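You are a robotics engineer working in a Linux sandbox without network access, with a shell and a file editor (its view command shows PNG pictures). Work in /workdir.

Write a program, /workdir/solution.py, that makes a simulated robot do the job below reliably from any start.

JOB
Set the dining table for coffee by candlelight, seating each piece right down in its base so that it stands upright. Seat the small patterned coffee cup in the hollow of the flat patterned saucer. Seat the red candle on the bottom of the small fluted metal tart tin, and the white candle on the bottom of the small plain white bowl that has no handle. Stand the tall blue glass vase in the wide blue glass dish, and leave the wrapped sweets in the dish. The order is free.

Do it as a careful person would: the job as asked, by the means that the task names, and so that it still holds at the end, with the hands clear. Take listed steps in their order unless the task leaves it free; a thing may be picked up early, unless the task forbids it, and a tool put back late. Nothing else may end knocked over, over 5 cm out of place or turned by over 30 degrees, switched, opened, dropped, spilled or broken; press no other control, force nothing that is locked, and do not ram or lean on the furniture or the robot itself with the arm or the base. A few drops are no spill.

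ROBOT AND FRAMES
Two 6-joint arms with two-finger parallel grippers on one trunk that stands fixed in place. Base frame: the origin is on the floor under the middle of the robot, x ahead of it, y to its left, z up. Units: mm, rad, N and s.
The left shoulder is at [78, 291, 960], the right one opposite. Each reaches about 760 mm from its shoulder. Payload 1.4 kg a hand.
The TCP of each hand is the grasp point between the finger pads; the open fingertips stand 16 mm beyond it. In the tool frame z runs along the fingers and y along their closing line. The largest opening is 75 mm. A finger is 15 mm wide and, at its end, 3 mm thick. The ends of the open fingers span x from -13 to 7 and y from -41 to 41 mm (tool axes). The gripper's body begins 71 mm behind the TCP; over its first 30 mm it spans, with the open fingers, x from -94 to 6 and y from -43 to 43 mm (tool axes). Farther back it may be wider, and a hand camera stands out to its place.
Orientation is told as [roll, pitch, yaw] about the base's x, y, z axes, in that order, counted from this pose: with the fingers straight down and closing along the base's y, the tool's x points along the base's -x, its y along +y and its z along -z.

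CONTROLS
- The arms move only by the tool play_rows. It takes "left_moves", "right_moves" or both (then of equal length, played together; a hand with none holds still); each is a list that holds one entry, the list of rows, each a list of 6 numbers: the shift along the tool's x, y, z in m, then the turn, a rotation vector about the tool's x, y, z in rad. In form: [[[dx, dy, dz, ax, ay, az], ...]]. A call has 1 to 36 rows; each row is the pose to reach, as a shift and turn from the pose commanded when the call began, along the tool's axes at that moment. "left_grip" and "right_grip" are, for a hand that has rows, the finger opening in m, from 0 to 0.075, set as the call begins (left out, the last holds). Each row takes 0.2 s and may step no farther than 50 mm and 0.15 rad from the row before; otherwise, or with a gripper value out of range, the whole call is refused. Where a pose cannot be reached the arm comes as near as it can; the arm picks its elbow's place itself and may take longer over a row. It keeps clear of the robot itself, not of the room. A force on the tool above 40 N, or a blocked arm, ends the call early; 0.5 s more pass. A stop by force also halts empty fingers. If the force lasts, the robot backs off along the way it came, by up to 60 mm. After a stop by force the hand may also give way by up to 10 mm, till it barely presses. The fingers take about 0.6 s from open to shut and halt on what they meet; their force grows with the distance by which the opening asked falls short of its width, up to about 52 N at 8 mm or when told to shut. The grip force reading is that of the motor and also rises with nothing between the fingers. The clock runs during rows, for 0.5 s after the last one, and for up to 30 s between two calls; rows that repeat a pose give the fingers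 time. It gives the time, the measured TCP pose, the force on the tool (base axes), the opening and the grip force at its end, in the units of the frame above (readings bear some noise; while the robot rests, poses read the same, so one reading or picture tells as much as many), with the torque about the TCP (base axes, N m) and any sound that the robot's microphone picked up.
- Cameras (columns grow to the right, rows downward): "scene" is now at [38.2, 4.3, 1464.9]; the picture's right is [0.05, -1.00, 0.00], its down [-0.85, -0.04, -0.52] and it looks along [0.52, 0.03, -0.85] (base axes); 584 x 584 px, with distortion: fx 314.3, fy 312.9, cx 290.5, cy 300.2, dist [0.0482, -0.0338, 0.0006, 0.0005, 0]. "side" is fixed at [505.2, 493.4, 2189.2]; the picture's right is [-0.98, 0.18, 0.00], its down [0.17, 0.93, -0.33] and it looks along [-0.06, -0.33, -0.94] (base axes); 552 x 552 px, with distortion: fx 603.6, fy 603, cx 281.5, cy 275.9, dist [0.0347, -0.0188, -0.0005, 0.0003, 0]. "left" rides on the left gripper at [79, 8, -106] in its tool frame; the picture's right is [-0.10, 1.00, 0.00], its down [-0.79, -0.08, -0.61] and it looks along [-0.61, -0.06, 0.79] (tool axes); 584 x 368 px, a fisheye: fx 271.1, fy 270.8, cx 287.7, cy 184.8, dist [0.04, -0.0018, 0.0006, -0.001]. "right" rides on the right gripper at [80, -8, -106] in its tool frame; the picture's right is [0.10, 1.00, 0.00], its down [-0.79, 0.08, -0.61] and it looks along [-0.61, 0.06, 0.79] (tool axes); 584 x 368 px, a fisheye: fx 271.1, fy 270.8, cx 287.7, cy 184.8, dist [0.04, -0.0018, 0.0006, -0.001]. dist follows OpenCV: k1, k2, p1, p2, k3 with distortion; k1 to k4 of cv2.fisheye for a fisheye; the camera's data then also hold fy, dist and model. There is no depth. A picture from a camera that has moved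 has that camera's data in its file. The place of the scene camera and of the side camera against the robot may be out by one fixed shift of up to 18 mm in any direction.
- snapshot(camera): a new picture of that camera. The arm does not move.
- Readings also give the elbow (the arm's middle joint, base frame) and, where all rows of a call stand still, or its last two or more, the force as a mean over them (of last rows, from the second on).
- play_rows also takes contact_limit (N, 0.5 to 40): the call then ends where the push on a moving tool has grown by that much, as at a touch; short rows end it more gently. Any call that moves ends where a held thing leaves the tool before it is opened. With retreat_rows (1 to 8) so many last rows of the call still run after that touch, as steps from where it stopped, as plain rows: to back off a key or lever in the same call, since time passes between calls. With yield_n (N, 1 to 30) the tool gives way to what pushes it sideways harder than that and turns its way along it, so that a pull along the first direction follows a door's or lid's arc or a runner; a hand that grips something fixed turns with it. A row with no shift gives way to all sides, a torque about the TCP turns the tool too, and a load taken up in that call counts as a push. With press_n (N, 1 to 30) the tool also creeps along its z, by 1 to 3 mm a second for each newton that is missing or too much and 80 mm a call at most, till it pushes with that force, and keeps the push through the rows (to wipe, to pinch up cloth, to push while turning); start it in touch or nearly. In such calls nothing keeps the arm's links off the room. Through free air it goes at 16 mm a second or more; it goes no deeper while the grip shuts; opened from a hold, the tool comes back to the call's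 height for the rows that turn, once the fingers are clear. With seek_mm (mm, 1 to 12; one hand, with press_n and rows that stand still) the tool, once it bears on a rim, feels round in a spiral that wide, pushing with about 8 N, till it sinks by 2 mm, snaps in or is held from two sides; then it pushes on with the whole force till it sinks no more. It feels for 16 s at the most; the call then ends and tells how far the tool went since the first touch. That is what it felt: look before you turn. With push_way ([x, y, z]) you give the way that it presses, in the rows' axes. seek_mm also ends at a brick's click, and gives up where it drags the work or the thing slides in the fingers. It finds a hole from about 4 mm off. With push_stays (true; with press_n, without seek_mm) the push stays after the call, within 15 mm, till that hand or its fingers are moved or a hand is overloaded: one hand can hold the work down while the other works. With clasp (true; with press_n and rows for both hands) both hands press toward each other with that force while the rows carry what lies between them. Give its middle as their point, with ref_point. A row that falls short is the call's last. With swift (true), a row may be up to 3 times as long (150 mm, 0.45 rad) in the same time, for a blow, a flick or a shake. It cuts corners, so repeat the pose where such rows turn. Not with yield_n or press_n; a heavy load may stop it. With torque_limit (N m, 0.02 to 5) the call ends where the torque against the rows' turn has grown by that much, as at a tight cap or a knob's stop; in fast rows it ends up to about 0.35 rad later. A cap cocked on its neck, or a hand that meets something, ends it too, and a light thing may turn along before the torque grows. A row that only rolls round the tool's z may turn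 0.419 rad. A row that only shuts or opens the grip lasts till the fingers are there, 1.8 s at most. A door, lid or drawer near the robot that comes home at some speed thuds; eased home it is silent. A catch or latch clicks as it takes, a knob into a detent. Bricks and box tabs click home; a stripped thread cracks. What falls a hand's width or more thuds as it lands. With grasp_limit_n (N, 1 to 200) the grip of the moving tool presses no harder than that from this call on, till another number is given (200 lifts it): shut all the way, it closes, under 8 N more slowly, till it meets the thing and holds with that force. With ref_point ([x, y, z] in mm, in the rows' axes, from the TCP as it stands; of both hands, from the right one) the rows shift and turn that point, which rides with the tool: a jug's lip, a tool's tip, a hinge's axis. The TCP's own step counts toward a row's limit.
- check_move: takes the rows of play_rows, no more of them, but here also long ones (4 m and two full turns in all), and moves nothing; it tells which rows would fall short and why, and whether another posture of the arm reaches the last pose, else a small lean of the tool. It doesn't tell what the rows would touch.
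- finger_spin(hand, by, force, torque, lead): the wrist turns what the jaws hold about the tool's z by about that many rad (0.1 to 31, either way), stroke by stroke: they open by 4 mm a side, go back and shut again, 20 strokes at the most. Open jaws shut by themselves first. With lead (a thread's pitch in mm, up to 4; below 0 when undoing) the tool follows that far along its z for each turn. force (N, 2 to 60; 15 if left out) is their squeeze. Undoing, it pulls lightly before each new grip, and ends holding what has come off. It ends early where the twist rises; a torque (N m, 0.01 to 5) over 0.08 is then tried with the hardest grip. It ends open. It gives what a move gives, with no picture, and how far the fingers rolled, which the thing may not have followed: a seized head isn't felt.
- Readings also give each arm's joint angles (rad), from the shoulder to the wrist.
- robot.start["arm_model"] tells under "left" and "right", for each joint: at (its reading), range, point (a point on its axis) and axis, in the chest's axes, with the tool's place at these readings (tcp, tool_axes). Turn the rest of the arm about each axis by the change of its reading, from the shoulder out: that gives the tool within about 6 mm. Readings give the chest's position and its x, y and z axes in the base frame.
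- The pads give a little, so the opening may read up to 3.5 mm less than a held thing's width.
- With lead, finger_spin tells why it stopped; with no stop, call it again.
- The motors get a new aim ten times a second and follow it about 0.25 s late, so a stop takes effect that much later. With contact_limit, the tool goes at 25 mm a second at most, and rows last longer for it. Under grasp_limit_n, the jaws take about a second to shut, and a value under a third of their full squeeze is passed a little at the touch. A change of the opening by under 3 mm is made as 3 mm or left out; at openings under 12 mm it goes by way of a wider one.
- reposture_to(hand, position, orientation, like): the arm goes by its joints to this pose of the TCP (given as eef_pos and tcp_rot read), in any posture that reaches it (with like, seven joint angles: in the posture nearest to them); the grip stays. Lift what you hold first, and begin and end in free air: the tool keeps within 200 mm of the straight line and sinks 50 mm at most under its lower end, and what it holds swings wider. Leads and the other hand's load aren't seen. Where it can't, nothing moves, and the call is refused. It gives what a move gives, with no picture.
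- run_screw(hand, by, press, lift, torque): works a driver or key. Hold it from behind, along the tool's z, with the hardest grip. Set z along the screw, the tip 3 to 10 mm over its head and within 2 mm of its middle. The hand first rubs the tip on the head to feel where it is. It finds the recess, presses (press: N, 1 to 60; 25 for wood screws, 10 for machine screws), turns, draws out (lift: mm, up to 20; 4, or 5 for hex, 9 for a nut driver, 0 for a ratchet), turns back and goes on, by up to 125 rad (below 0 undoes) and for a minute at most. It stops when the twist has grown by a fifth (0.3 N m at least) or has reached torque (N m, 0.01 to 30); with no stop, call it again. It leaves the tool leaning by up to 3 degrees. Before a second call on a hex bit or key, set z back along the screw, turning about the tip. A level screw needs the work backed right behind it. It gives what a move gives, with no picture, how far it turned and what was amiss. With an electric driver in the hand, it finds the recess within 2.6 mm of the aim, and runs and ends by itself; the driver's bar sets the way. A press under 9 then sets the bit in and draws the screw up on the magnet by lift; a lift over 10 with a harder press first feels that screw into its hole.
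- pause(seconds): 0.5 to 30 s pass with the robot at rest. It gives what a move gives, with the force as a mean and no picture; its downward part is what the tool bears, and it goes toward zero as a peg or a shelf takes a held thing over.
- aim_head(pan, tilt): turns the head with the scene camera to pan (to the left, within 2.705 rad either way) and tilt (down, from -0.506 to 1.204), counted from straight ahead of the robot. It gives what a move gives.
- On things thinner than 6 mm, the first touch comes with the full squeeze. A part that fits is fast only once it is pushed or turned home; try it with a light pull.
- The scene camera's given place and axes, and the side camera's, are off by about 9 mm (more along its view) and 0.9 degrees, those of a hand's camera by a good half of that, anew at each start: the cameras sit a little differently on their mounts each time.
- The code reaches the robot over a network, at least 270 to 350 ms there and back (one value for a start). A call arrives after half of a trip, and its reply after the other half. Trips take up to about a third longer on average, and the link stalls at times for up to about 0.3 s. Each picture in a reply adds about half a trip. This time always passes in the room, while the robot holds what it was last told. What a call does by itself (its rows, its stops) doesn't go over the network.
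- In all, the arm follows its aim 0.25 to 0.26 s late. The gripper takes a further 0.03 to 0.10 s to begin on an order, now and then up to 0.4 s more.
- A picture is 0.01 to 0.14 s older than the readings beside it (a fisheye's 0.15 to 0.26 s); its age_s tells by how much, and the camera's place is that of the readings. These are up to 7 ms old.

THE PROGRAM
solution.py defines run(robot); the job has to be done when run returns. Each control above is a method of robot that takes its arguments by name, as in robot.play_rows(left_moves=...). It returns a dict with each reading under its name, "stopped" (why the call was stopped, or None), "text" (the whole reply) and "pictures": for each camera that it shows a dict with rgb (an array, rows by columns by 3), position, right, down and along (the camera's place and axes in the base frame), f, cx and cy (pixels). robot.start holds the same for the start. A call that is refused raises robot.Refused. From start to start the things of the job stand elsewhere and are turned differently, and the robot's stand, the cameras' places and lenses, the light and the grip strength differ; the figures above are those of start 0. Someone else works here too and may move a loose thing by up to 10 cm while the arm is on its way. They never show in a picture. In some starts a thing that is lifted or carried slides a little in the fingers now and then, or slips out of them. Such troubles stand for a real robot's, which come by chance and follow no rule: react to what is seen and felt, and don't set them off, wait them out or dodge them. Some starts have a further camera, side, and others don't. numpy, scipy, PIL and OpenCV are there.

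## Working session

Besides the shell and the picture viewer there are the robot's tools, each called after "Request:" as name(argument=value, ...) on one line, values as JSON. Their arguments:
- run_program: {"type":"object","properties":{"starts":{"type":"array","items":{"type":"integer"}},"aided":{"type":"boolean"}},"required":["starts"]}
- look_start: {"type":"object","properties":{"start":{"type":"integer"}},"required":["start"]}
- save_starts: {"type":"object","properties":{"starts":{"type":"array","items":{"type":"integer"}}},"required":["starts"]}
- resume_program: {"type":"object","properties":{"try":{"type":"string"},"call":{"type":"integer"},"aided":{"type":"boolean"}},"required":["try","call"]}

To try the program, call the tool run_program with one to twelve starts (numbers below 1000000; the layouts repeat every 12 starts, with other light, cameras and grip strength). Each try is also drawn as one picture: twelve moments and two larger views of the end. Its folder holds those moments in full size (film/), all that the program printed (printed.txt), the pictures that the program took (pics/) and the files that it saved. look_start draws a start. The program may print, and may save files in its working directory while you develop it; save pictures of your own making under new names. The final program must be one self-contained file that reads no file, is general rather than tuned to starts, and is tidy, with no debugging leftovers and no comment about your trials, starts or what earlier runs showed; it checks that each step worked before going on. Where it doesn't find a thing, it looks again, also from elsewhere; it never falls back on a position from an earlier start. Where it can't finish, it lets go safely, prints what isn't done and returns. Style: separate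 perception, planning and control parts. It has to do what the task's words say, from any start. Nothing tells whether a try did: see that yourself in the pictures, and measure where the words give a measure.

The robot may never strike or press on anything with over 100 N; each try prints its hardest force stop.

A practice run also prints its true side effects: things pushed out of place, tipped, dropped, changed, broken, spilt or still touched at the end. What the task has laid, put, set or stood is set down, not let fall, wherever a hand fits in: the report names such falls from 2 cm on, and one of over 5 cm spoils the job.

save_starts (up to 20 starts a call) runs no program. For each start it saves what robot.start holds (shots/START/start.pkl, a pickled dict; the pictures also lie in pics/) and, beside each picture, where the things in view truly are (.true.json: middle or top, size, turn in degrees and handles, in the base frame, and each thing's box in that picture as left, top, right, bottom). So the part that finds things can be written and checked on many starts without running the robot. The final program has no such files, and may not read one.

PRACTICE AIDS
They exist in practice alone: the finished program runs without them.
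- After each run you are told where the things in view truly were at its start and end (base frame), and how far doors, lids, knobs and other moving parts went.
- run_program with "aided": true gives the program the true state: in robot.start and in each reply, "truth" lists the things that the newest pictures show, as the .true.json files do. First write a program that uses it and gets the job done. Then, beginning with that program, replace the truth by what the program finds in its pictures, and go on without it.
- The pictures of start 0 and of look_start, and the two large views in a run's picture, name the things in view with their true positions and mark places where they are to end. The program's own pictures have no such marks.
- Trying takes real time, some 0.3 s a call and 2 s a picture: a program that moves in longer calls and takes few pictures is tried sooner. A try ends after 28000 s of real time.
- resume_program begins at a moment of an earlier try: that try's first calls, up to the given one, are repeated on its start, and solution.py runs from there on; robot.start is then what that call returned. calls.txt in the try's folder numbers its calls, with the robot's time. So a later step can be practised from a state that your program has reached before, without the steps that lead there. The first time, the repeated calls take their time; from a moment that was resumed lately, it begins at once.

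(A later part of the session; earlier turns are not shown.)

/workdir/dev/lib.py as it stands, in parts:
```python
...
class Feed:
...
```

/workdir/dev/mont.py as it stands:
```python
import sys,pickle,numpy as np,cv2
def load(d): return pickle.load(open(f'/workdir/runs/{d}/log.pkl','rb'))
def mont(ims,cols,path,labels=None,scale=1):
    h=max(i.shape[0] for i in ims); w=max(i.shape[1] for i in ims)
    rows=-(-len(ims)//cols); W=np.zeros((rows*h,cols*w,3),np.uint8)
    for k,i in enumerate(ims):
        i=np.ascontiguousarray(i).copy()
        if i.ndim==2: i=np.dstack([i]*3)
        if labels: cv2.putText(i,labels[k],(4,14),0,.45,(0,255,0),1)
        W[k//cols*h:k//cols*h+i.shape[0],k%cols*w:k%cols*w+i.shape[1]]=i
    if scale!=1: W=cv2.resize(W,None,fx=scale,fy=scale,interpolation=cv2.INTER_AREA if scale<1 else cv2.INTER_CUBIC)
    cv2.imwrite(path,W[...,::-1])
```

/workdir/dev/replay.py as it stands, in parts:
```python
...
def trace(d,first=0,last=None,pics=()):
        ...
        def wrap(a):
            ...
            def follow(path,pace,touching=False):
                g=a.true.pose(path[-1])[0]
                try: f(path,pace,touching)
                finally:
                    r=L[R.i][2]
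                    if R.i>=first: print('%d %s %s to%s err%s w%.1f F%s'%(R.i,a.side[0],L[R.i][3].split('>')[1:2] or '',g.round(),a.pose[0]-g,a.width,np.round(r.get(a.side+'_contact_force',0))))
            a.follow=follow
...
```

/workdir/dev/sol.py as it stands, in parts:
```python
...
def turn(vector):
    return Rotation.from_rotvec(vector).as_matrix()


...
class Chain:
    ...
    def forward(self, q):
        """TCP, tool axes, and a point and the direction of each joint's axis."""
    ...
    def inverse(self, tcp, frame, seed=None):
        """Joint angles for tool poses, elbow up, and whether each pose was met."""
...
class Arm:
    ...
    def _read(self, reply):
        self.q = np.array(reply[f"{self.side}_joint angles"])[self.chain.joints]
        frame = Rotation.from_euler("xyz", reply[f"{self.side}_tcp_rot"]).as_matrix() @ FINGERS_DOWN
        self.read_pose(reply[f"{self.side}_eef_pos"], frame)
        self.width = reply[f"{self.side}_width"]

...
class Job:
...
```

```bash
cd /workdir/dev; sed -i "s/L\[R.i\]\[3\].split('>')\[1:2\] or ''/'T' if touching else ''/" replay.py; python3 replay.py 005_start0 12 62 22 25 27 28 31 32 36 37 40 41 44 46; cat > lags.py <<'E'
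from lib import *
d,h,i0,i1=sys.argv[1],sys.argv[2],int(sys.argv[3]),int(sys.argv[4])
L=load(d); job=Job(Feed(L)); a=job.arms[h]; p,R,_,_=a.chain.forward(a.q)
for i,(n,k,r,t) in enumerate(L):
    if n=='play_rows' and h+'_moves' in k:
        rows=np.array(k[h+'_moves'][0]); a._read(r); p=p+R@rows[-1,:3]*1000; R=R@turn(rows[-1,3:]); qc,_=a.chain.inverse(p,R,a.q); pm,Rm=a.chain.forward(a.q)[:2]
        if i0<=i<=i1: print(i,len(rows),'q',(a.q*1000).round(),'lag',((qc-a.q)*1000).round(),'dp',p-pm,'F',np.round(r[h+'_contact_force']),'T',r[h+'_wrist_torque'],r['stopped'] or '')
        if r['stopped']: p,R=pm,Rm
E
python3 lags.py 005_start0 left 15 45
```

```text
12 l  to[641. 427. 979.] err[ 0.3 -0.5  2.1] w75.0 F[-5. -1.  1.]
13 l  to[641. 427. 979.] err[-1.2  0.2 -4.5] w75.0 F[1. 0. 2.]
14 l  to[641. 427. 979.] err[0.3 0.8 1.2] w75.0 F[ 0. -1. -2.]
15 look l v vase[641.  426.7 816. ] 
17 look l  held[641.2 426.6 816. ] l0.2 in[162.2   0.3  13.6] 
18 l  to[ 641.  427. 1004.] err[ -4.   -1.8 -23.4] w44.4 F[ 0. -0. -6.]
19 l  to[ 641.  427. 1004.] err[ -4.6  -0.8 -22. ] w44.4 F[ 0.  0. -4.]
20 l  to[ 641.  427. 1004.] err[ -4.   -0.7 -14.4] w44.4 F[ 6.  1. -7.]
21 l  to[ 641.  427. 1004.] err[ -3.4   0.1 -11.2] w44.4 F[-1. -0. -6.]
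22 look l  held[631.3 426.3 830.3] l2.1 in[162.2   0.3  13.6] | TRUE ss vase [635, 425, 943] t1
23 l  to[ 637.   57. 1049.] err[ -4.6   3.7 -20.4] w44.4 F[-6.  3. -6.]
24 look l  dish[645.9  53.  816. ] held[620.7  65.3 867.1] l4.3 in[162.2   0.3  13.6] | TRUE ss vase [625, 60, 978] t1
25 look s Dbcsvw dish[646.1  52.8 816. ] held[625.4  63.2 865.6] l2.0 in[162.8   0.2  19. ] 
26 l  to[ 638.   56. 1050.] err[ -3.1   0.5 -11.8] w44.4 F[-6.  3. -5.]
27 look l  dish[646.1  52.8 816. ] held[626.1  60.5 875.5] l2.9 in[162.8   0.2  19. ] | TRUE ss vase [628, 56, 988] t2
28 look s Dbcstvw dish[646.3  52.6 815.9] held[626.4  60.3 876.4] l2.7 in[161.8   0.3  19.3] 
29 l  to[648.  52. 995.] err[-4.6  0.9 -7.2] w44.4 F[-3.  1. -0.]
30 l  to[648.  52. 995.] err[-1.8  0.1 -7.6] w44.4 F[-1.  0. -1.]
31 l  to[648.  52. 995.] err[-1.5  0.8 -5.2] w44.4 F[ 0.  0. -7.]
32 l  to[648.  52. 995.] err[-0.8  0.5 -4.1] w44.4 F[ 1. -1. -6.]
33 look l  dish[646.3  52.6 815.9] held[643.9  54.6 828.5] l0.7 in[161.8   0.3  19.3] | TRUE ss vase [640, 51, 940] t1
34 look s Dbcsvw dish[646.4  52.5 815.9] held[641.6  54.3 826.8] l1.4 in[163.7  -0.9  17.6] | TRUE ss vase [641, 51, 940] t1
35 l  to[648.  52. 997.] err[-1.7  0.2 -6.6] w44.2 F[ 6. -3. -5.]
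36 l  to[648.  52. 997.] err[-1.5 -0.  -4.9] w44.2 F[ 0.  0. -7.]
37 l  to[648.  52. 997.] err[-1.2 -1.5 -2. ] w44.2 F[-1.  0. -7.]
38 look l  dish[646.4  52.5 815.9] held[643.6  51.7 830.2] l0.7 in[163.7  -0.9  17.6] | TRUE ss vase [641, 49, 943] t1
39 look s Dbcsvw dish[646.4  52.5 815.9] held[642.7  52.  830.1] l1.2 in[164.   -1.   16.7] | TRUE ss vase [641, 49, 944] t1
40 l T to[648.  53. 979.] err[ 0.7 -1.4  7.4] w44.2 F[ 0.  1. -0.]
42 look l  dish[646.4  52.5 815.9] held[649.6  49.7 822.6] l1.0 in[164.   -1.   16.7] | TRUE ss vase [641, 49, 937] t1
43 look s Dbcsvw dish[646.5  52.5 815.9] held[646.4  51.1 822.9] l0.1 in[164.   -0.9  13.2] 
45 l  to[ 596.   73. 1008.] err[ 3.9 -1.6 45.5] w75.0 F[ 1. -1. -1.]
46 look l v vase[647.4  50.4 822.2] l1.7 dish[646.5  52.5 815.9] | TRUE ss vase [636, 53, 937] t0
47 l  to[ 540.   97. 1018.] err[ -2.6  -0.4 -10.5] w75.0 F[ 3. -2. -2.]
48 look l bv vase[646.1  50.6 825.1] l1.9 dish[646.5  52.5 815.9] 
50 l  to[ 240.  480. 1030.] err[-1.  -1.8 -1.7] w75.0 F[-1. -4. -3.]
51 look s Dbcrstvw 
52 l  to[457. 394. 930.] err[3.8 2.9 1.6] w75.0 F[-10.  -2.  -3.]
53 look l Drtv red [491.6 402.1 816. ] 
54 l  to[484. 400. 892.] err[-0.2  0.4  0.1] w75.0 F[-6. -0. -2.]
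55 look l Drt red [492.1 401.8 816. ] 
56 l  to[492. 402. 850.] err[-2.2 -1.4 -2.6] w75.0 F[1. 1. 1.]
57 l  to[492. 402. 850.] err[-0.4 -0.7 -1.5] w75.0 F[-6. -1. -0.]
58 look l Drt red [492.2 401.8 816. ] 
60 look l Drt held[492.6 402.1 816.4] l0.3 in[ 7.2 -0.2 30.8] 
61 l  to[492. 402. 873.] err[ 0.5 -0.4 -0.4] w38.9 F[ 0.  0. -4.]
62 look l Drt held[492.4 402.1 840.8] l0.3 in[ 7.1 -0.2 31. ] | TRUE candleL [488, 400, 863] t0
red candle: its place is out of reach
end
16 8 q [-136.  535. 1891. -764. 1831.   -6.] lag [ -2. -14.  -9.  -3.  -0.   3.] dp [ 1.3  1.5 12.6] F [ 2. -0. -0.] T [0.05, -0.1, 0.05] 
18 5 q [-136.  501. 1868. -641. 1829.    3.] lag [ -3. -35. -20. -41.   2.  -6.] dp [ 4.9  2.8 38. ] F [ 0. -0. -6.] T [0.03, -0.18, 0.05] 
19 5 q [-136.  497. 1866. -635. 1832.   -4.] lag [ -4. -48. -29. -92.  -1.  -6.] dp [ 8.   3.6 61.5] F [ 0.  0. -4.] T [-0.06, -0.07, 0.0] 
20 5 q [-137.  487. 1863. -637. 1830.   -9.] lag [  -4.  -46.  -32. -103.    1.   -1.] dp [ 8.1  3.6 64.9] F [ 6.  1. -7.] T [-0.06, 0.0, -0.07] 
21 4 q [-138.  486. 1862. -645. 1829.   -5.] lag [  -2.  -46.  -35. -102.    1.    3.] dp [ 8.2  2.4 65.7] F [-1. -0. -6.] T [0.0, 0.1, -0.04] 
23 26 q [ 412.  515. 1620. -397. 1595.  -26.] lag [  2. -14. -40. -83. -10.  -4.] dp [ 8.2 -6.3 46.8] F [-6.  3. -6.] T [-0.09, -0.04, 0.03] 
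26 4 q [ 414.  521. 1555. -323. 1584.  -28.] lag [  2. -17. -33. -88.  -3.  -4.] dp [ 7.5 -4.9 46.8] F [-6.  3. -5.] T [-0.05, -0.11, 0.04] 
29 8 q [ 414.  620. 1614. -484. 1585.  -29.] lag [   2.   -8.  -11. -105.    6.   -3.] dp [ 8.3 -3.9 34.7] F [-3.  1. -0.] T [0.04, 0.15, -0.01] 
30 4 q [ 415.  632. 1618. -522. 1592.  -23.] lag [  1. -14. -15. -96.   4.   0.] dp [ 7.6 -3.4 38.4] F [-1.  0. -1.] T [0.06, 0.11, 0.02] 
31 3 q [ 413.  629. 1616. -521. 1588.  -27.] lag [ -1. -46. -37. -99.  -3.  -6.] dp [ 8.2 -2.9 69.6] F [ 0.  0. -7.] T [0.0, -0.01, 0.04] 
32 3 q [ 416.  630. 1614. -525. 1600.  -29.] lag [ -0. -48. -36. -99.  -4.  -3.] dp [ 7.4 -3.6 70. ] F [ 1. -1. -6.] T [0.0, 0.07, -0.01] 
35 3 q [ 413.  630. 1622. -537. 1590.  -29.] lag [  -2.  -48.  -14. -104.   -5.   -5.] dp [ 5.3 -1.7 61. ] F [ 6. -3. -5.] T [0.03, 0.05, -0.03] 
36 3 q [ 412.  628. 1621. -537. 1582.  -32.] lag [  -1.  -48.  -37. -103.    3.   -3.] dp [ 7.9 -2.3 71.9] F [ 0.  0. -7.] T [0.0, 0.04, 0.06] 
37 3 q [ 416.  627. 1616. -539. 1589.  -29.] lag [  -2.  -48.  -33. -102.    1.   -1.] dp [ 7.2 -1.6 69.5] F [-1.  0. -7.] T [0.01, -0.04, -0.05] 
40 9 q [ 415.  651. 1650. -632. 1591.  -28.] lag [ -3.  -6.  -6. -85.   0.  -7.] dp [ 5.9 -0.4 26.9] F [ 0.  1. -0.] T [0.02, 0.11, -0.06] 
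41 3 q [ 415.  650. 1648. -629. 1589.  -29.] lag [ -0. -29. -22. -56.   0.  -1.] dp [ 5.1 -1.8 41.7] F [-1.  0. -3.] T [-0.09, -0.13, 0.04] 
44 3 q [ 414.  648. 1647. -667. 1588.  -29.] lag [  0. -27. -21. -19.   2.  -2.] dp [ 2.7 -0.9 31.1] F [ 0.  0. -4.] T [0.05, 0.13, -0.03] 
45 10 q [ 415.  402. 1933. -835. 1593.  -27.] lag [ -1. -16.   4.  -5.  -4.  -4.] dp [-1.7  1.   8.3] F [ 1. -1. -1.] T [-0.01, 0.04, 0.03] 
```

```bash
cd /workdir && wc -l src/*.py dev/*.py && cat src/a_head.py
```

```text
   255 src/a_head.py
   472 src/b_vision.py
   181 src/c_survey.py
   214 src/d_lookout.py
   230 src/e_plan.py
   140 src/f_control.py
   186 src/g_job.py
    25 src/z_dev.py
    56 dev/ba.py
    48 dev/base_explore.py
    21 dev/fake.py
    68 dev/fing.py
    27 dev/jm.py
    33 dev/kin.py
     8 dev/lags.py
    15 dev/lay.py
    62 dev/lib.py
    16 dev/mkset.py
    12 dev/mont.py
    19 dev/reach.py
    55 dev/replay.py
  1678 dev/sol.py
    19 dev/t1.py
    17 dev/t10.py
    17 dev/t11.py
    15 dev/t12.py
    24 dev/t13.py
    11 dev/t2.py
     8 dev/t3.py
    14 dev/t4.py
    16 dev/t5.py
    18 dev/t6.py
    16 dev/t7.py
    10 dev/t8.py
    14 dev/t9.py
   165 dev/vis0.py
     9 dev/x_survey.py
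  4194 total
"""Set the table for coffee: cup on saucer, candles in tin and bowl, vase in dish.

Perception   fits the outlines of the known things to the pictures, and from all these
             sightings works out both where the things are and how far the arms and the
             cameras lie from where they are read.
Planning     picks a hand, a slant of the tool and routes that are in reach and clear.
Control      plays joint paths as rows and makes up for the friction of the joints.
Job          carries each piece to its base, checks every step, and tries again if need be.

Lengths are in mm and angles in rad, in the base frame unless said otherwise.
"""
from dataclasses import dataclass, field
from functools import cached_property, lru_cache
from itertools import product

import cv2
import numpy as np
from scipy import ndimage
from scipy.optimize import linear_sum_assignment
from scipy.spatial.transform import Rotation

TABLE = 816.0
UP = np.array([0.0, 0.0, 1.0])
FINGERS_DOWN = np.diag([-1.0, 1.0, -1.0])
SIDES = {"left": 1, "right": -1}
WIDE_OPEN = 75.0
STRETCHED = 0.3                 # the elbow's angle just short of straight
FINGER_EDGE = np.array([        # outline of a finger in tool axes, y counted from its pad
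    [-46.5, 1.9, -31.8], [-17.6, 0.1, 1.0], [-4.7, 0, 15.6], [5.9, 0, 15.5], [6.7, 2.5, 15.2],
    [6.5, 7.4, -11.7], [6.8, 12.6, -24.8], [6.9, 22.3, -48.6], [10.3, 20.8, -56.1]])


class Trouble(Exception):
    """A step did not work out; the job takes stock and tries again."""


# ======================================================================================
# Geometry
# ======================================================================================

def turn(vector):
    return Rotation.from_rotvec(vector).as_matrix()


def turn_of(matrix):
    return Rotation.from_matrix(matrix).as_rotvec()


def unit(v):
    return v / (np.linalg.norm(v, axis=-1, keepdims=True) + 1e-12)


def skew(v):
    return np.array([[0, -v[2], v[1]], [v[2], 0, -v[0]], [-v[1], v[0], 0]])


def orthonormal(matrix):
    u, _, v = np.linalg.svd(np.array(matrix, float))
    return u @ v


def angle_between(a, b):
    return float(np.arctan2(np.linalg.norm(np.cross(a, b)), np.dot(a, b)))


def turn_onto(a, b):
    """The least rotation that takes the direction a to b."""
    return turn(unit(np.cross(a, b)) * angle_between(a, b))


def heading(angle):
    return np.stack([np.cos(angle), np.sin(angle), np.zeros_like(angle)], -1)


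def azimuth(v):
    return float(np.arctan2(v[1], v[0]))


def gap(a, b):
    """Distance between two places as seen from above."""
    return float(np.hypot(a[0] - b[0], a[1] - b[1]))


def tool_frame(yaw, slant):
    """Tool axes with a level closing line; the fingers slant from straight down toward yaw."""
    return turn([0, 0, yaw]) @ turn([0, -slant, 0]) @ FINGERS_DOWN


def damped_step(rates, error):
    return np.linalg.solve(rates @ np.swapaxes(rates, -1, -2) + 5 * np.eye(6), rates @ error[..., None])[..., 0]


class Chain:
    """Kinematics of one arm; the methods take any number of postures at once."""

    def __init__(self, model, chest, chest_axes):
        self.joints = [i for i, axis in enumerate(model["axis"]) if np.any(axis)]
        axes = orthonormal(chest_axes)
        self.rest = np.array(model["at"])[self.joints]
        self.limits = np.array(model["range"])[self.joints]
        self.limits[2, 0] = STRETCHED
        self.points = np.array(model["point"])[self.joints] @ axes + chest
        self.axes = unit(np.array(model["axis"])[self.joints] @ axes)
        self.tcp = np.array(model["tcp"]) @ axes + chest
        self.frame = orthonormal((np.array(model["tool_axes"]) @ axes).T)
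        self.pivot = self.points[0]
        self._cross = [skew(axis) for axis in self.axes]

    def forward(self, q):
        """TCP, tool axes, and a point and the direction of each joint's axis."""
        q = np.asarray(q, float)
        frame = np.broadcast_to(np.eye(3), q.shape[:-1] + (3, 3))
        shift = np.zeros(q.shape[:-1] + (3,))
        points, axes = [], []
        for i, cross in enumerate(self._cross):
            point = frame @ self.points[i] + shift
            points.append(point)
            axes.append(frame @ self.axes[i])
            angle = (q[..., i] - self.rest[i])[..., None, None]
            frame = frame @ (np.eye(3) + np.sin(angle) * cross + (1 - np.cos(angle)) * cross @ cross)
            shift = point - frame @ self.points[i]
        return frame @ self.tcp + shift, frame @ self.frame, np.stack(points, -2), np.stack(axes, -2)

    def inverse(self, tcp, frame, seed=None):
        """Joint angles for tool poses, elbow up, and whether each pose was met."""
        tcp, frame = np.asarray(tcp, float), np.asarray(frame, float)
        if seed is None:
            way = tcp - self.pivot
            q = np.broadcast_to([0, 0.7, 1.3, 0.6, np.pi / 2, 0], tcp.shape[:-1] + (6,)).copy()
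            q[..., 0] = np.arctan2(way[..., 1], way[..., 0]) * self.axes[0, 2]
        else:
            q = np.broadcast_to(seed, tcp.shape[:-1] + (6,)).copy()
        lever = 200.0
        for _ in range(30):
            at, now, points, axes = self.forward(q)
            twist = turn_of((frame @ np.swapaxes(now, -1, -2)).reshape(-1, 3, 3)).reshape(at.shape)
            error = np.concatenate([tcp - at, lever * twist], -1)
            miss = np.linalg.norm(error, axis=-1)
            if np.all(miss < 0.02):
                break
            rates = np.concatenate([np.cross(axes, at[..., None, :] - points), lever * axes], -1)
            step = damped_step(rates, error)
            at_stop = ((q <= self.limits[:, 0]) & (step < 0)) | ((q >= self.limits[:, 1]) & (step > 0))
            step = damped_step(rates * ~at_stop[..., None], error)
            step *= np.minimum(1, 0.4 / (np.abs(step).max(-1, keepdims=True) + 1e-9))
            q = np.clip(q + step, self.limits[:, 0], self.limits[:, 1])
        return q, miss < 0.3


# ======================================================================================
# The things of the job
# ======================================================================================

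@dataclass(frozen=True)
class Shape:
    """A round thing, given as (height, radius) pairs from its foot."""
    profile: tuple              # the outside
    lip: tuple                  # the edge that shows where the rim is seen against the thing itself
    line: tuple = None          # a thin dark ring painted on top
    seat: float = None          # of a base: the height of its inner bottom

    @property
    def height(self):
        return self.profile[-1][0]

    @property
    def middle(self):
        return self.height / 2

    @property
    def radius(self):
        return max(r for _, r in self.profile)


CANDLE = Shape(((0, 19.6), (44.2, 19.8)), lip=(44.8, 18.9))
SHAPES = {
    "red candle": CANDLE,
    "white candle": CANDLE,
    "cup": Shape(((0, 17.8), (6, 21.8), (14, 25.6), (30, 27.1), (54.3, 27.6)), lip=(54.6, 26.6)),
    "vase": Shape(((0, 34.4), (18, 54.4), (45, 62.6), (70, 59.9), (100, 43.3), (128, 22), (160, 20.2),
                   (195, 23.3), (215, 31.2), (229, 39.3)), lip=(229, 39.5)),
    "tin": Shape(((0, 24), (26, 39)), lip=(26.5, 39.2), seat=4),
    "bowl": Shape(((0, 19.1), (9.2, 30.1), (19.6, 37.5), (35.7, 43.3)), lip=(35.6, 43.2), seat=9),
    "saucer": Shape(((0, 27.5), (13.8, 51.7)), lip=(14, 51.8), line=(14.4, 48.7), seat=6),
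    "dish": Shape(((0, 79), (56.5, 177.4)), lip=(57.6, 176.5), seat=6),
}
BASE_OF = {"vase": "dish", "red candle": "tin", "white candle": "bowl", "cup": "saucer"}
CUP_HANDLE = ((43, 29), (41, 38), (39, 47), (31, 45), (23, 43), (21, 35), (19, 28))     # (height, radius)


@dataclass
class Pose:
    """Where a thing's foot is and which way its axis points."""
    foot: np.ndarray
    axis: np.ndarray = field(default_factory=UP.copy)

    @property
    def frame(self):
        return turn_onto(UP, self.axis)

    @property
    def lean(self):
        return angle_between(self.axis, UP)

    def at(self, height):
        return self.foot + height * self.axis

    def carried(self, origin, frame):
        return Pose(origin + frame @ self.foot, frame @ self.axis)

    def within(self, origin, frame):
        return Pose((self.foot - origin) @ frame, self.axis @ frame)

    def moved(self, step, height):
        """The pose after a shift of the point at that height (step[:3]) and a turn about it (step[3:])."""
        axis = turn(step[3:6]) @ self.axis
        return Pose(self.at(height) + step[:3] - height * axis, axis)

    def step_from(self, other, height):
        return np.r_[self.at(height) - other.at(height), np.cross(other.axis, self.axis)]


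def turned_twice(frame):
    """The 6 x 6 matrix that takes a shift and a turn from this frame's axes to the outer ones."""
    return np.kron(np.eye(2), frame)


@lru_cache
def hand_spheres(side, opening):
    """Centres and radii of balls that fill the hand, in tool axes."""
    balls = []
    corners = np.vstack([FINGER_EDGE[:-1], [[6, 0, -56], [6, 0, 15]]]) + [0, opening / 2 + 1, 0]
    for start, end in zip(corners, corners[1:]):
        for point in np.linspace(start, end, 1 + int(np.linalg.norm(end - start) / 8), endpoint=False):
            balls += [[point[0], sign * point[1], point[2], 1.5] for sign in (1, -1)]
    reach = max(opening / 2 + 13, 31)
    for x in (-4, -31, -58, -84):
        balls += [[x, y, -70, 17] for y in np.linspace(-reach, reach, 4)]
        balls += [[x, y, -95, 19] for y in (-27, 0, 27)]
    balls += [[x, 0, -133 + 0.1 * x, 14] for x in (5, 22, 39, 56)]
    for across, down, along in product((-6, 6), repeat=3):
        balls.append([88 - 0.79 * down - 0.61 * along, 8 * SIDES[side] + across, -116 - 0.61 * down + 0.79 * along, 11])
    balls = np.array(balls, float)
    return balls[:, :3], balls[:, 3]


def arm_spheres(side, opening, tcp, frame, joints):
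    """Centres and radii of balls that fill the hand and the links, for any number of postures."""
    centres, radii = hand_spheres(side, round(opening))
    centres, radii = [centres @ np.swapaxes(frame, -1, -2) + tcp[..., None, :]], [radii]
    for first, count, radius in ((1, 7, 55), (2, 7, 52), (3, 2, 48), (4, 3, 44)):
        share = np.linspace(0, 1, count)[:, None]
        centres.append(joints[..., first, None, :] * (1 - share) + joints[..., first + 1, None, :] * share)
        radii.append(np.full(count, radius))
    return np.concatenate(centres, -2), np.concatenate(radii)
```

```bash
cd /workdir && cat src/f_control.py src/g_job.py src/z_dev.py dev/build.sh
```

```text
# ======================================================================================
# Control
# ======================================================================================

DEAD_BAND = np.array([4, 13, 13, 11, 5, 4]) / 1000      # how far each joint trails its command, at a guess
MOST_ROWS = 36
FREE, LADEN, CAREFUL, GENTLE = 28, 18, 9, 3             # paces, in mm a row


class Friction:
    """Learns how each joint trails its command: by a steady lag, and by a further one against the motion.

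    The robot never tells its commanded pose, so the error of the one reckoned here is learnt along with them.
    """

    def __init__(self):
        self.steady, self.opposing = np.zeros(6), DEAD_BAND.copy()
        self._doubt = np.diag(np.square(np.r_[0.7 * DEAD_BAND, DEAD_BAND / 3, [2] * 3, [0.006] * 3]))

    def lag(self, directions):
        return self.steady + directions * self.opposing

    def unsettle(self, steady=0.0, opposing=0.0, command=0.0):
        """Allow for a change: in the lags by these shares of the dead band, in the commanded pose by so many mm."""
        self._doubt += np.diag(np.square(np.r_[steady * DEAD_BAND, opposing * DEAD_BAND,
                                               [command] * 3, [command / 300] * 3]))

    def learn(self, directions, lags, command_rates):
        """Take in the lags after a move; returns the shift and turn that the reckoned command is off by."""
        moved = directions != 0
        terms = np.hstack([np.eye(6), np.diag(directions), -command_rates])[moved]
        gain = self._doubt @ terms.T @ np.linalg.inv(terms @ self._doubt @ terms.T + 0.001 ** 2 * np.eye(len(terms)))
        step = gain @ (lags - self.lag(directions))[moved]
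        self._doubt -= gain @ terms @ self._doubt
        self.steady = np.clip(self.steady + step[:6], -0.05, 0.05)
        self.opposing = np.clip(self.opposing + step[6:12], 0.1 * DEAD_BAND, 3 * DEAD_BAND)
        return step[12:]


class Arm:
    """One arm with its hand. Postures are joint angles as read; poses are true ones."""

    def __init__(self, robot, side):
        start = robot.start
        self.robot, self.side = robot, side
        self.chain = Chain(start["arm_model"][side], start["chest position"], start["chest axes"])
        self.true, self.friction = TrueArm(side, self.chain), Friction()
        self.held = None
        self._read(start)
        self._command = self.q

    @property
    def pose(self):
        return self.true.pose(self.q)[:2]

    def read_pose(self, tcp, frame):
        self.q, _ = self.chain.inverse(tcp, frame, self.q)

    def _read(self, reply):
        self.q = np.array(reply[f"{self.side}_joint angles"])[self.chain.joints]
        frame = Rotation.from_euler("xyz", reply[f"{self.side}_tcp_rot"]).as_matrix() @ FINGERS_DOWN
        self.read_pose(reply[f"{self.side}_eef_pos"], frame)
        self.width = reply[f"{self.side}_width"]

    def _play(self, commands, opening=None, **options):
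        """Send commanded postures as rows; tells whether all were in reach, and raises Trouble at a stop."""
        tcp, frame, _, _ = self.chain.forward(np.vstack([self._command, commands]))
        rows = np.c_[(tcp[1:] - tcp[0]) @ frame[0] / 1000, turn_of(frame[0].T @ frame[1:])]
        options[f"{self.side}_moves"] = [rows.tolist()]
        if opening is not None:
            options[f"{self.side}_grip"] = opening / 1000
        reply = self.robot.play_rows(**options)
        self._read(reply)
        self._command = commands[-1]
        whole = not reply["stopped"] and not any("out of reach" in key for key in reply)
        if not whole:
            self._command = self.q + self.friction.lag(0)
            self.friction.unsettle(command=5)
        if reply["stopped"]:
            raise Trouble(f"the {self.side} arm stopped: {reply['stopped']}")
        return whole

    def _distances(self, path):
        """The length of each step of a path, with turns counted as lengths."""
        tcp, frame, _, _ = self.chain.forward(path)
        turns = np.linalg.norm(turn_of(np.swapaxes(frame[:-1], 1, 2) @ frame[1:]), axis=1)
        return np.maximum(np.linalg.norm(np.diff(tcp, axis=0), axis=1), 320 * turns)

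    def follow(self, path, pace, touching=False):
        """Take the joints along a path, easing in and out; touching: it may end against something."""
        steps = np.maximum(self._distances(path), 220 * np.abs(np.diff(path, axis=0)).max(1)) + 1e-6
        along = np.r_[0, np.cumsum(steps)]
        count = int(along[-1] / pace) + 3
        if count > MOST_ROWS - 4:
            half = int(np.clip(np.searchsorted(along, along[-1] / 2), 1, len(path) - 2))
            self.follow(path[:half + 1], pace)
            return self.follow(np.vstack([self.q, path[half + 1:]]), pace, touching)
        speeds = np.minimum(np.minimum(np.arange(count), np.arange(count)[::-1]) + 1, 3)
        stations = np.cumsum(speeds) / speeds.sum() * along[-1]
        at, directions, commands = self.q, np.zeros(6), [self._command]
        for q in np.array([np.interp(stations, along, angles) for angles in path.T]).T:
            moving = np.abs(q - at) > 0.0006
            directions = np.where(moving, np.sign(q - at), directions)
            at = np.where(moving, q, at)
            command = np.where(moving, q + self.friction.lag(directions), commands[-1])
            parts = 1 + int(self._distances(np.array([commands[-1], command]))[0] / 44)
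            commands += list(np.linspace(commands[-1], command, parts + 1)[1:])
        whole = all(self._play(np.array(commands[i:i + MOST_ROWS])) for i in range(1, len(commands), MOST_ROWS))
        self.friction.unsettle(steady=0.03 + along[-1] / 900, opposing=0.02 + along[-1] / 1500)
        if whole and not touching:
            self._learn(directions)

    def _learn(self, directions):
        tcp, frame, points, axes = self.chain.forward(self._command)
        centre = self.chain.tcp
        rates = np.linalg.inv(np.c_[np.cross(axes, centre - points), axes].T)
        error = self.friction.learn(directions, self._command - self.q, rates)
        twist = turn(error[3:])
        self._command, _ = self.chain.inverse(centre + error[:3] + twist @ (tcp - centre), twist @ frame, self._command)

    def reach(self, goal, pace=CAREFUL, within=np.inf, touching=False):
        """Go straight to a tool pose, and on until the TCP is within so many mm of it."""
        for _ in range(4):
            path, _ = self.true.reading_for(*straight(self.pose, goal), self.q)
            self.follow(np.vstack([self.q, path[1:]]), pace, touching)
            if np.linalg.norm(self.pose[0] - goal[0]) <= within:
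                break

    def relax(self):
        """Stop pushing: command the posture that the arm has come to."""
        self._play(np.linspace(self._command, self.q + self.friction.lag(0), 4)[1:])

    def shut(self, force):
        self._play(np.array([self._command] * 8), 0, grasp_limit_n=force)

    def open(self, opening):
        self.held = None
        self._play(np.array([self._command] * 3), opening)


# ======================================================================================
# The job
# ======================================================================================

MOST_ATTEMPTS = 6               # for each piece


def park_pose(side):
    return np.array([240.0, 480 * SIDES[side], 1030]), tool_frame(0.7 * SIDES[side], 0.2)


def viewpoints(side):
    """Poses from which a hand's camera overlooks its half of the table."""
    sign = SIDES[side]
    return [(np.array([x, y * sign, z], float), tool_frame(yaw * sign, slant))
            for x, y, z, yaw, slant in ((390, 300, 1000, 0, 0.3), (420, 160, 1030, -0.3, 0.45),
                                        (400, 460, 1020, 0.1, 0.4))]


class Job:
    def __init__(self, robot):
        self.arms = {side: Arm(robot, side) for side in SIDES}
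        self.lookout = Lookout(robot, self.arms)
        self.survey = self.lookout.survey
        self.planner = Planner(self.lookout, self.arms)

    def run(self):
        self.get_ready()
        attempts = dict.fromkeys(BASE_OF, 0)
        while todo := [name for name in BASE_OF if not self.is_seated(name) and attempts[name] < MOST_ATTEMPTS]:
            name = min(todo, key=lambda piece: attempts[piece] // 3)
            attempts[name] += 1
            try:
                self.carry(name)
            except Trouble as trouble:
                print(f"{name}: {trouble}")
                self.recover()
            self.take_stock()
        for name, base in BASE_OF.items():
            print(f"The {name} is {'' if self.is_seated(name) else 'NOT '}seated in the {base}.")

    def get_ready(self):
        self.lookout.aim_head(*HEAD_AHEAD)
        self.take_stock()

    def take_stock(self):
        for arm in self.arms.values():
            self.park(arm)
        self.lookout.look("scene", *SHAPES)

    def calibrate(self, arm):
        for viewpoint in viewpoints(arm.side):
            if self.lookout.calibrated(arm.side):
                return
            self.travel(arm, viewpoint)
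            self.lookout.look(arm.side)

    def is_seated(self, name):
        things, base = self.survey.things, BASE_OF[name]
        if name not in things or base not in things:
            return False
        piece, seat = things[name], seat_in(base, things[base])
        return (gap(piece.foot, seat.foot) < GRIPS[name].tolerance and abs(piece.foot[2] - seat.foot[2]) < 3
                and piece.lean < 0.09)

    def travel(self, arm, goal):
        arm.follow(self.planner.route(arm, goal), LADEN if arm.held else FREE)

    def park(self, arm):
        goal = park_pose(arm.side)
        if np.linalg.norm(arm.pose[0] - goal[0]) > 40:
            self.travel(arm, goal)

    def plan(self, name):
        if name not in self.survey.marks or BASE_OF[name] not in self.survey.marks:
            raise Trouble("it or its base is not to be seen")
        plan = self.planner.plan(name)
        if plan is None:
            raise Trouble("no hand can take it to its base")
        return plan

    def carry(self, name):
        arm = self.arms[self.plan(name).side]
        self.calibrate(arm)
        plan = self.plan(name)
        arm = self.arms[plan.side]
        self.pick(arm, plan)
        self.put(arm, plan.spot)

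    def pick(self, arm, plan):
        name, grip = plan.name, GRIPS[plan.name]
        planned = self.survey.things[name]

        def goal(stand_off):
            return tool_for(plan.grasp, self.survey.things[name], plan.yaw, stand_off)

        def check():
            if name not in self.lookout.look(arm.side, name):
                raise Trouble("it is no longer where it was")
            if gap(self.survey.things[name].foot, planned.foot) > 25:
                raise Trouble("it has been moved")

        self.travel(arm, goal(grip.stand_offs[0]))
        check()
        for stand_off in grip.stand_offs[1:]:
            arm.reach(goal(stand_off), LADEN, within=4)
            check()
        for _ in range(3):
            arm.reach(goal((0, 0)), within=2)
            check()
            if np.linalg.norm(arm.pose[0] - goal((0, 0))[0]) < 2.5:
                break
        arm.shut(grip.force)
        if not -5 < arm.width - grip.width < 4:
            raise Trouble(f"the fingers shut to {arm.width:.0f} mm")
        pose = self.survey.marks.pop(name).pose.within(*arm.pose)
        arm.held = Held(name, Pose(pose.foot - [0, pose.at(-plan.grasp.foot @ plan.grasp.axis)[1], 0], pose.axis))
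        self.lookout.look(arm.side)
        tcp, frame = arm.pose
        arm.friction.unsettle(steady=1.5 if name == "vase" else 0.2)
        arm.reach((tcp + 25 * UP, frame), within=5)
        self.lookout.look(arm.side)

    def put(self, arm, spot):
        name = arm.held.name
        grip, base = GRIPS[name], None if spot else BASE_OF[name]
        lift, wanted = (self.planner.lift_over(base), [base]) if base else ((25, 0), [])

        def target():
            return spot or seat_in(base, self.survey.things[base])

        def goal(stand_off):
            return tool_for(arm.held.pose, target(), yaw, stand_off)

        def look():
            self.lookout.look(arm.side, *wanted)
            if name == "vase":
                self.lookout.look("scene", *wanted)

        for _ in range(4):
            cost, yaw = self.planner.best_yaw(arm, name, arm.held.pose, target(), grip.release, lift)
            if cost == np.inf:
                raise Trouble("its place is out of reach")
            self.travel(arm, goal(lift))
            look()
            if np.linalg.norm(arm.pose[0] - goal(lift)[0]) < 12:
                break
        for _ in range(4):
            arm.reach(goal((10, 0)), within=grip.aim)
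            look()
            if gap(arm.held.pose.carried(*arm.pose).foot, target().foot) < grip.aim * 1.3:
                break
        for depth in (4, 8, 12):
            tcp, frame = goal((-depth - 4 * (name == "vase"), 0))
            arm.reach((tcp, frame), GENTLE, touching=True)
            if arm.pose[0][2] - tcp[2] > 2:
                break
        arm.relax()
        look()
        pose = arm.held.pose.carried(*arm.pose)
        arm.open(grip.release)
        arm.friction.unsettle(steady=1.5 if name == "vase" else 0.2)
        if base:
            self.survey.place(base, self.survey.things[base], NUDGED)
            self.survey.place(name, Pose(np.r_[pose.foot[:2], target().foot[2]]), SET_DOWN)
        else:
            self.survey.place(name, Pose(np.r_[pose.foot[:2], TABLE]), NUDGED)
        tcp, frame = arm.pose
        for stand_off in grip.stand_offs[::-1][:2]:
            arm.reach((stood_off(tcp, frame, stand_off), frame))
            self.lookout.look(arm.side, name, *wanted)
        arm.open(WIDE_OPEN)

    def recover(self):
        for arm in self.arms.values():
            if np.linalg.norm(arm.pose[0] - park_pose(arm.side)[0]) > 40:
                arm.open(WIDE_OPEN)
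                tcp, frame = arm.pose
                level = frame[2, 2] > -0.4
                arm.reach((stood_off(tcp, frame, (0, 70) if level else (45, 10)), frame))


def run(robot):
    Job(robot).run()


# ---- dev only ----
import pickle, time, traceback
class Rec:
    def __init__(s, robot):
        s.r = robot; s.start = robot.start; s.Refused = robot.Refused; s.log = [('start', {}, robot.start, '')]
    def __getattr__(s, name):
        def call(**k):
            tag = '>'.join(f.name for f in traceback.extract_stack()[:-1] if f.name not in ('run', '<module>', '_play', 'main'))[-70:]
            r = getattr(s.r, name)(**k)
            s.log.append((name, k, r, tag))
            return r
        return call
_run = run
def run(robot):
    rec = Rec(robot); t = time.process_time()
    try:
        DEV(rec)
    finally:
        print('calls', len(rec.log), 'cpu %.0f' % (time.process_time() - t))
        for n, k, r, tag in rec.log:
            if 'pictures' in r: r['pictures'].pop('side', None)
        pickle.dump(rec.log, open('log.pkl', 'wb'))
DEV = _run
#!/bin/bash
# build.sh [dev|final] [extra file]
cd /workdir
if [ "$1" = final ]; then cat src/[a-y]_*.py > solution.py; else cat src/[a-z]_*.py $2 > solution.py; fi
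python3 -c "import ast;ast.parse(open('solution.py').read())" && wc -l solution.py
```

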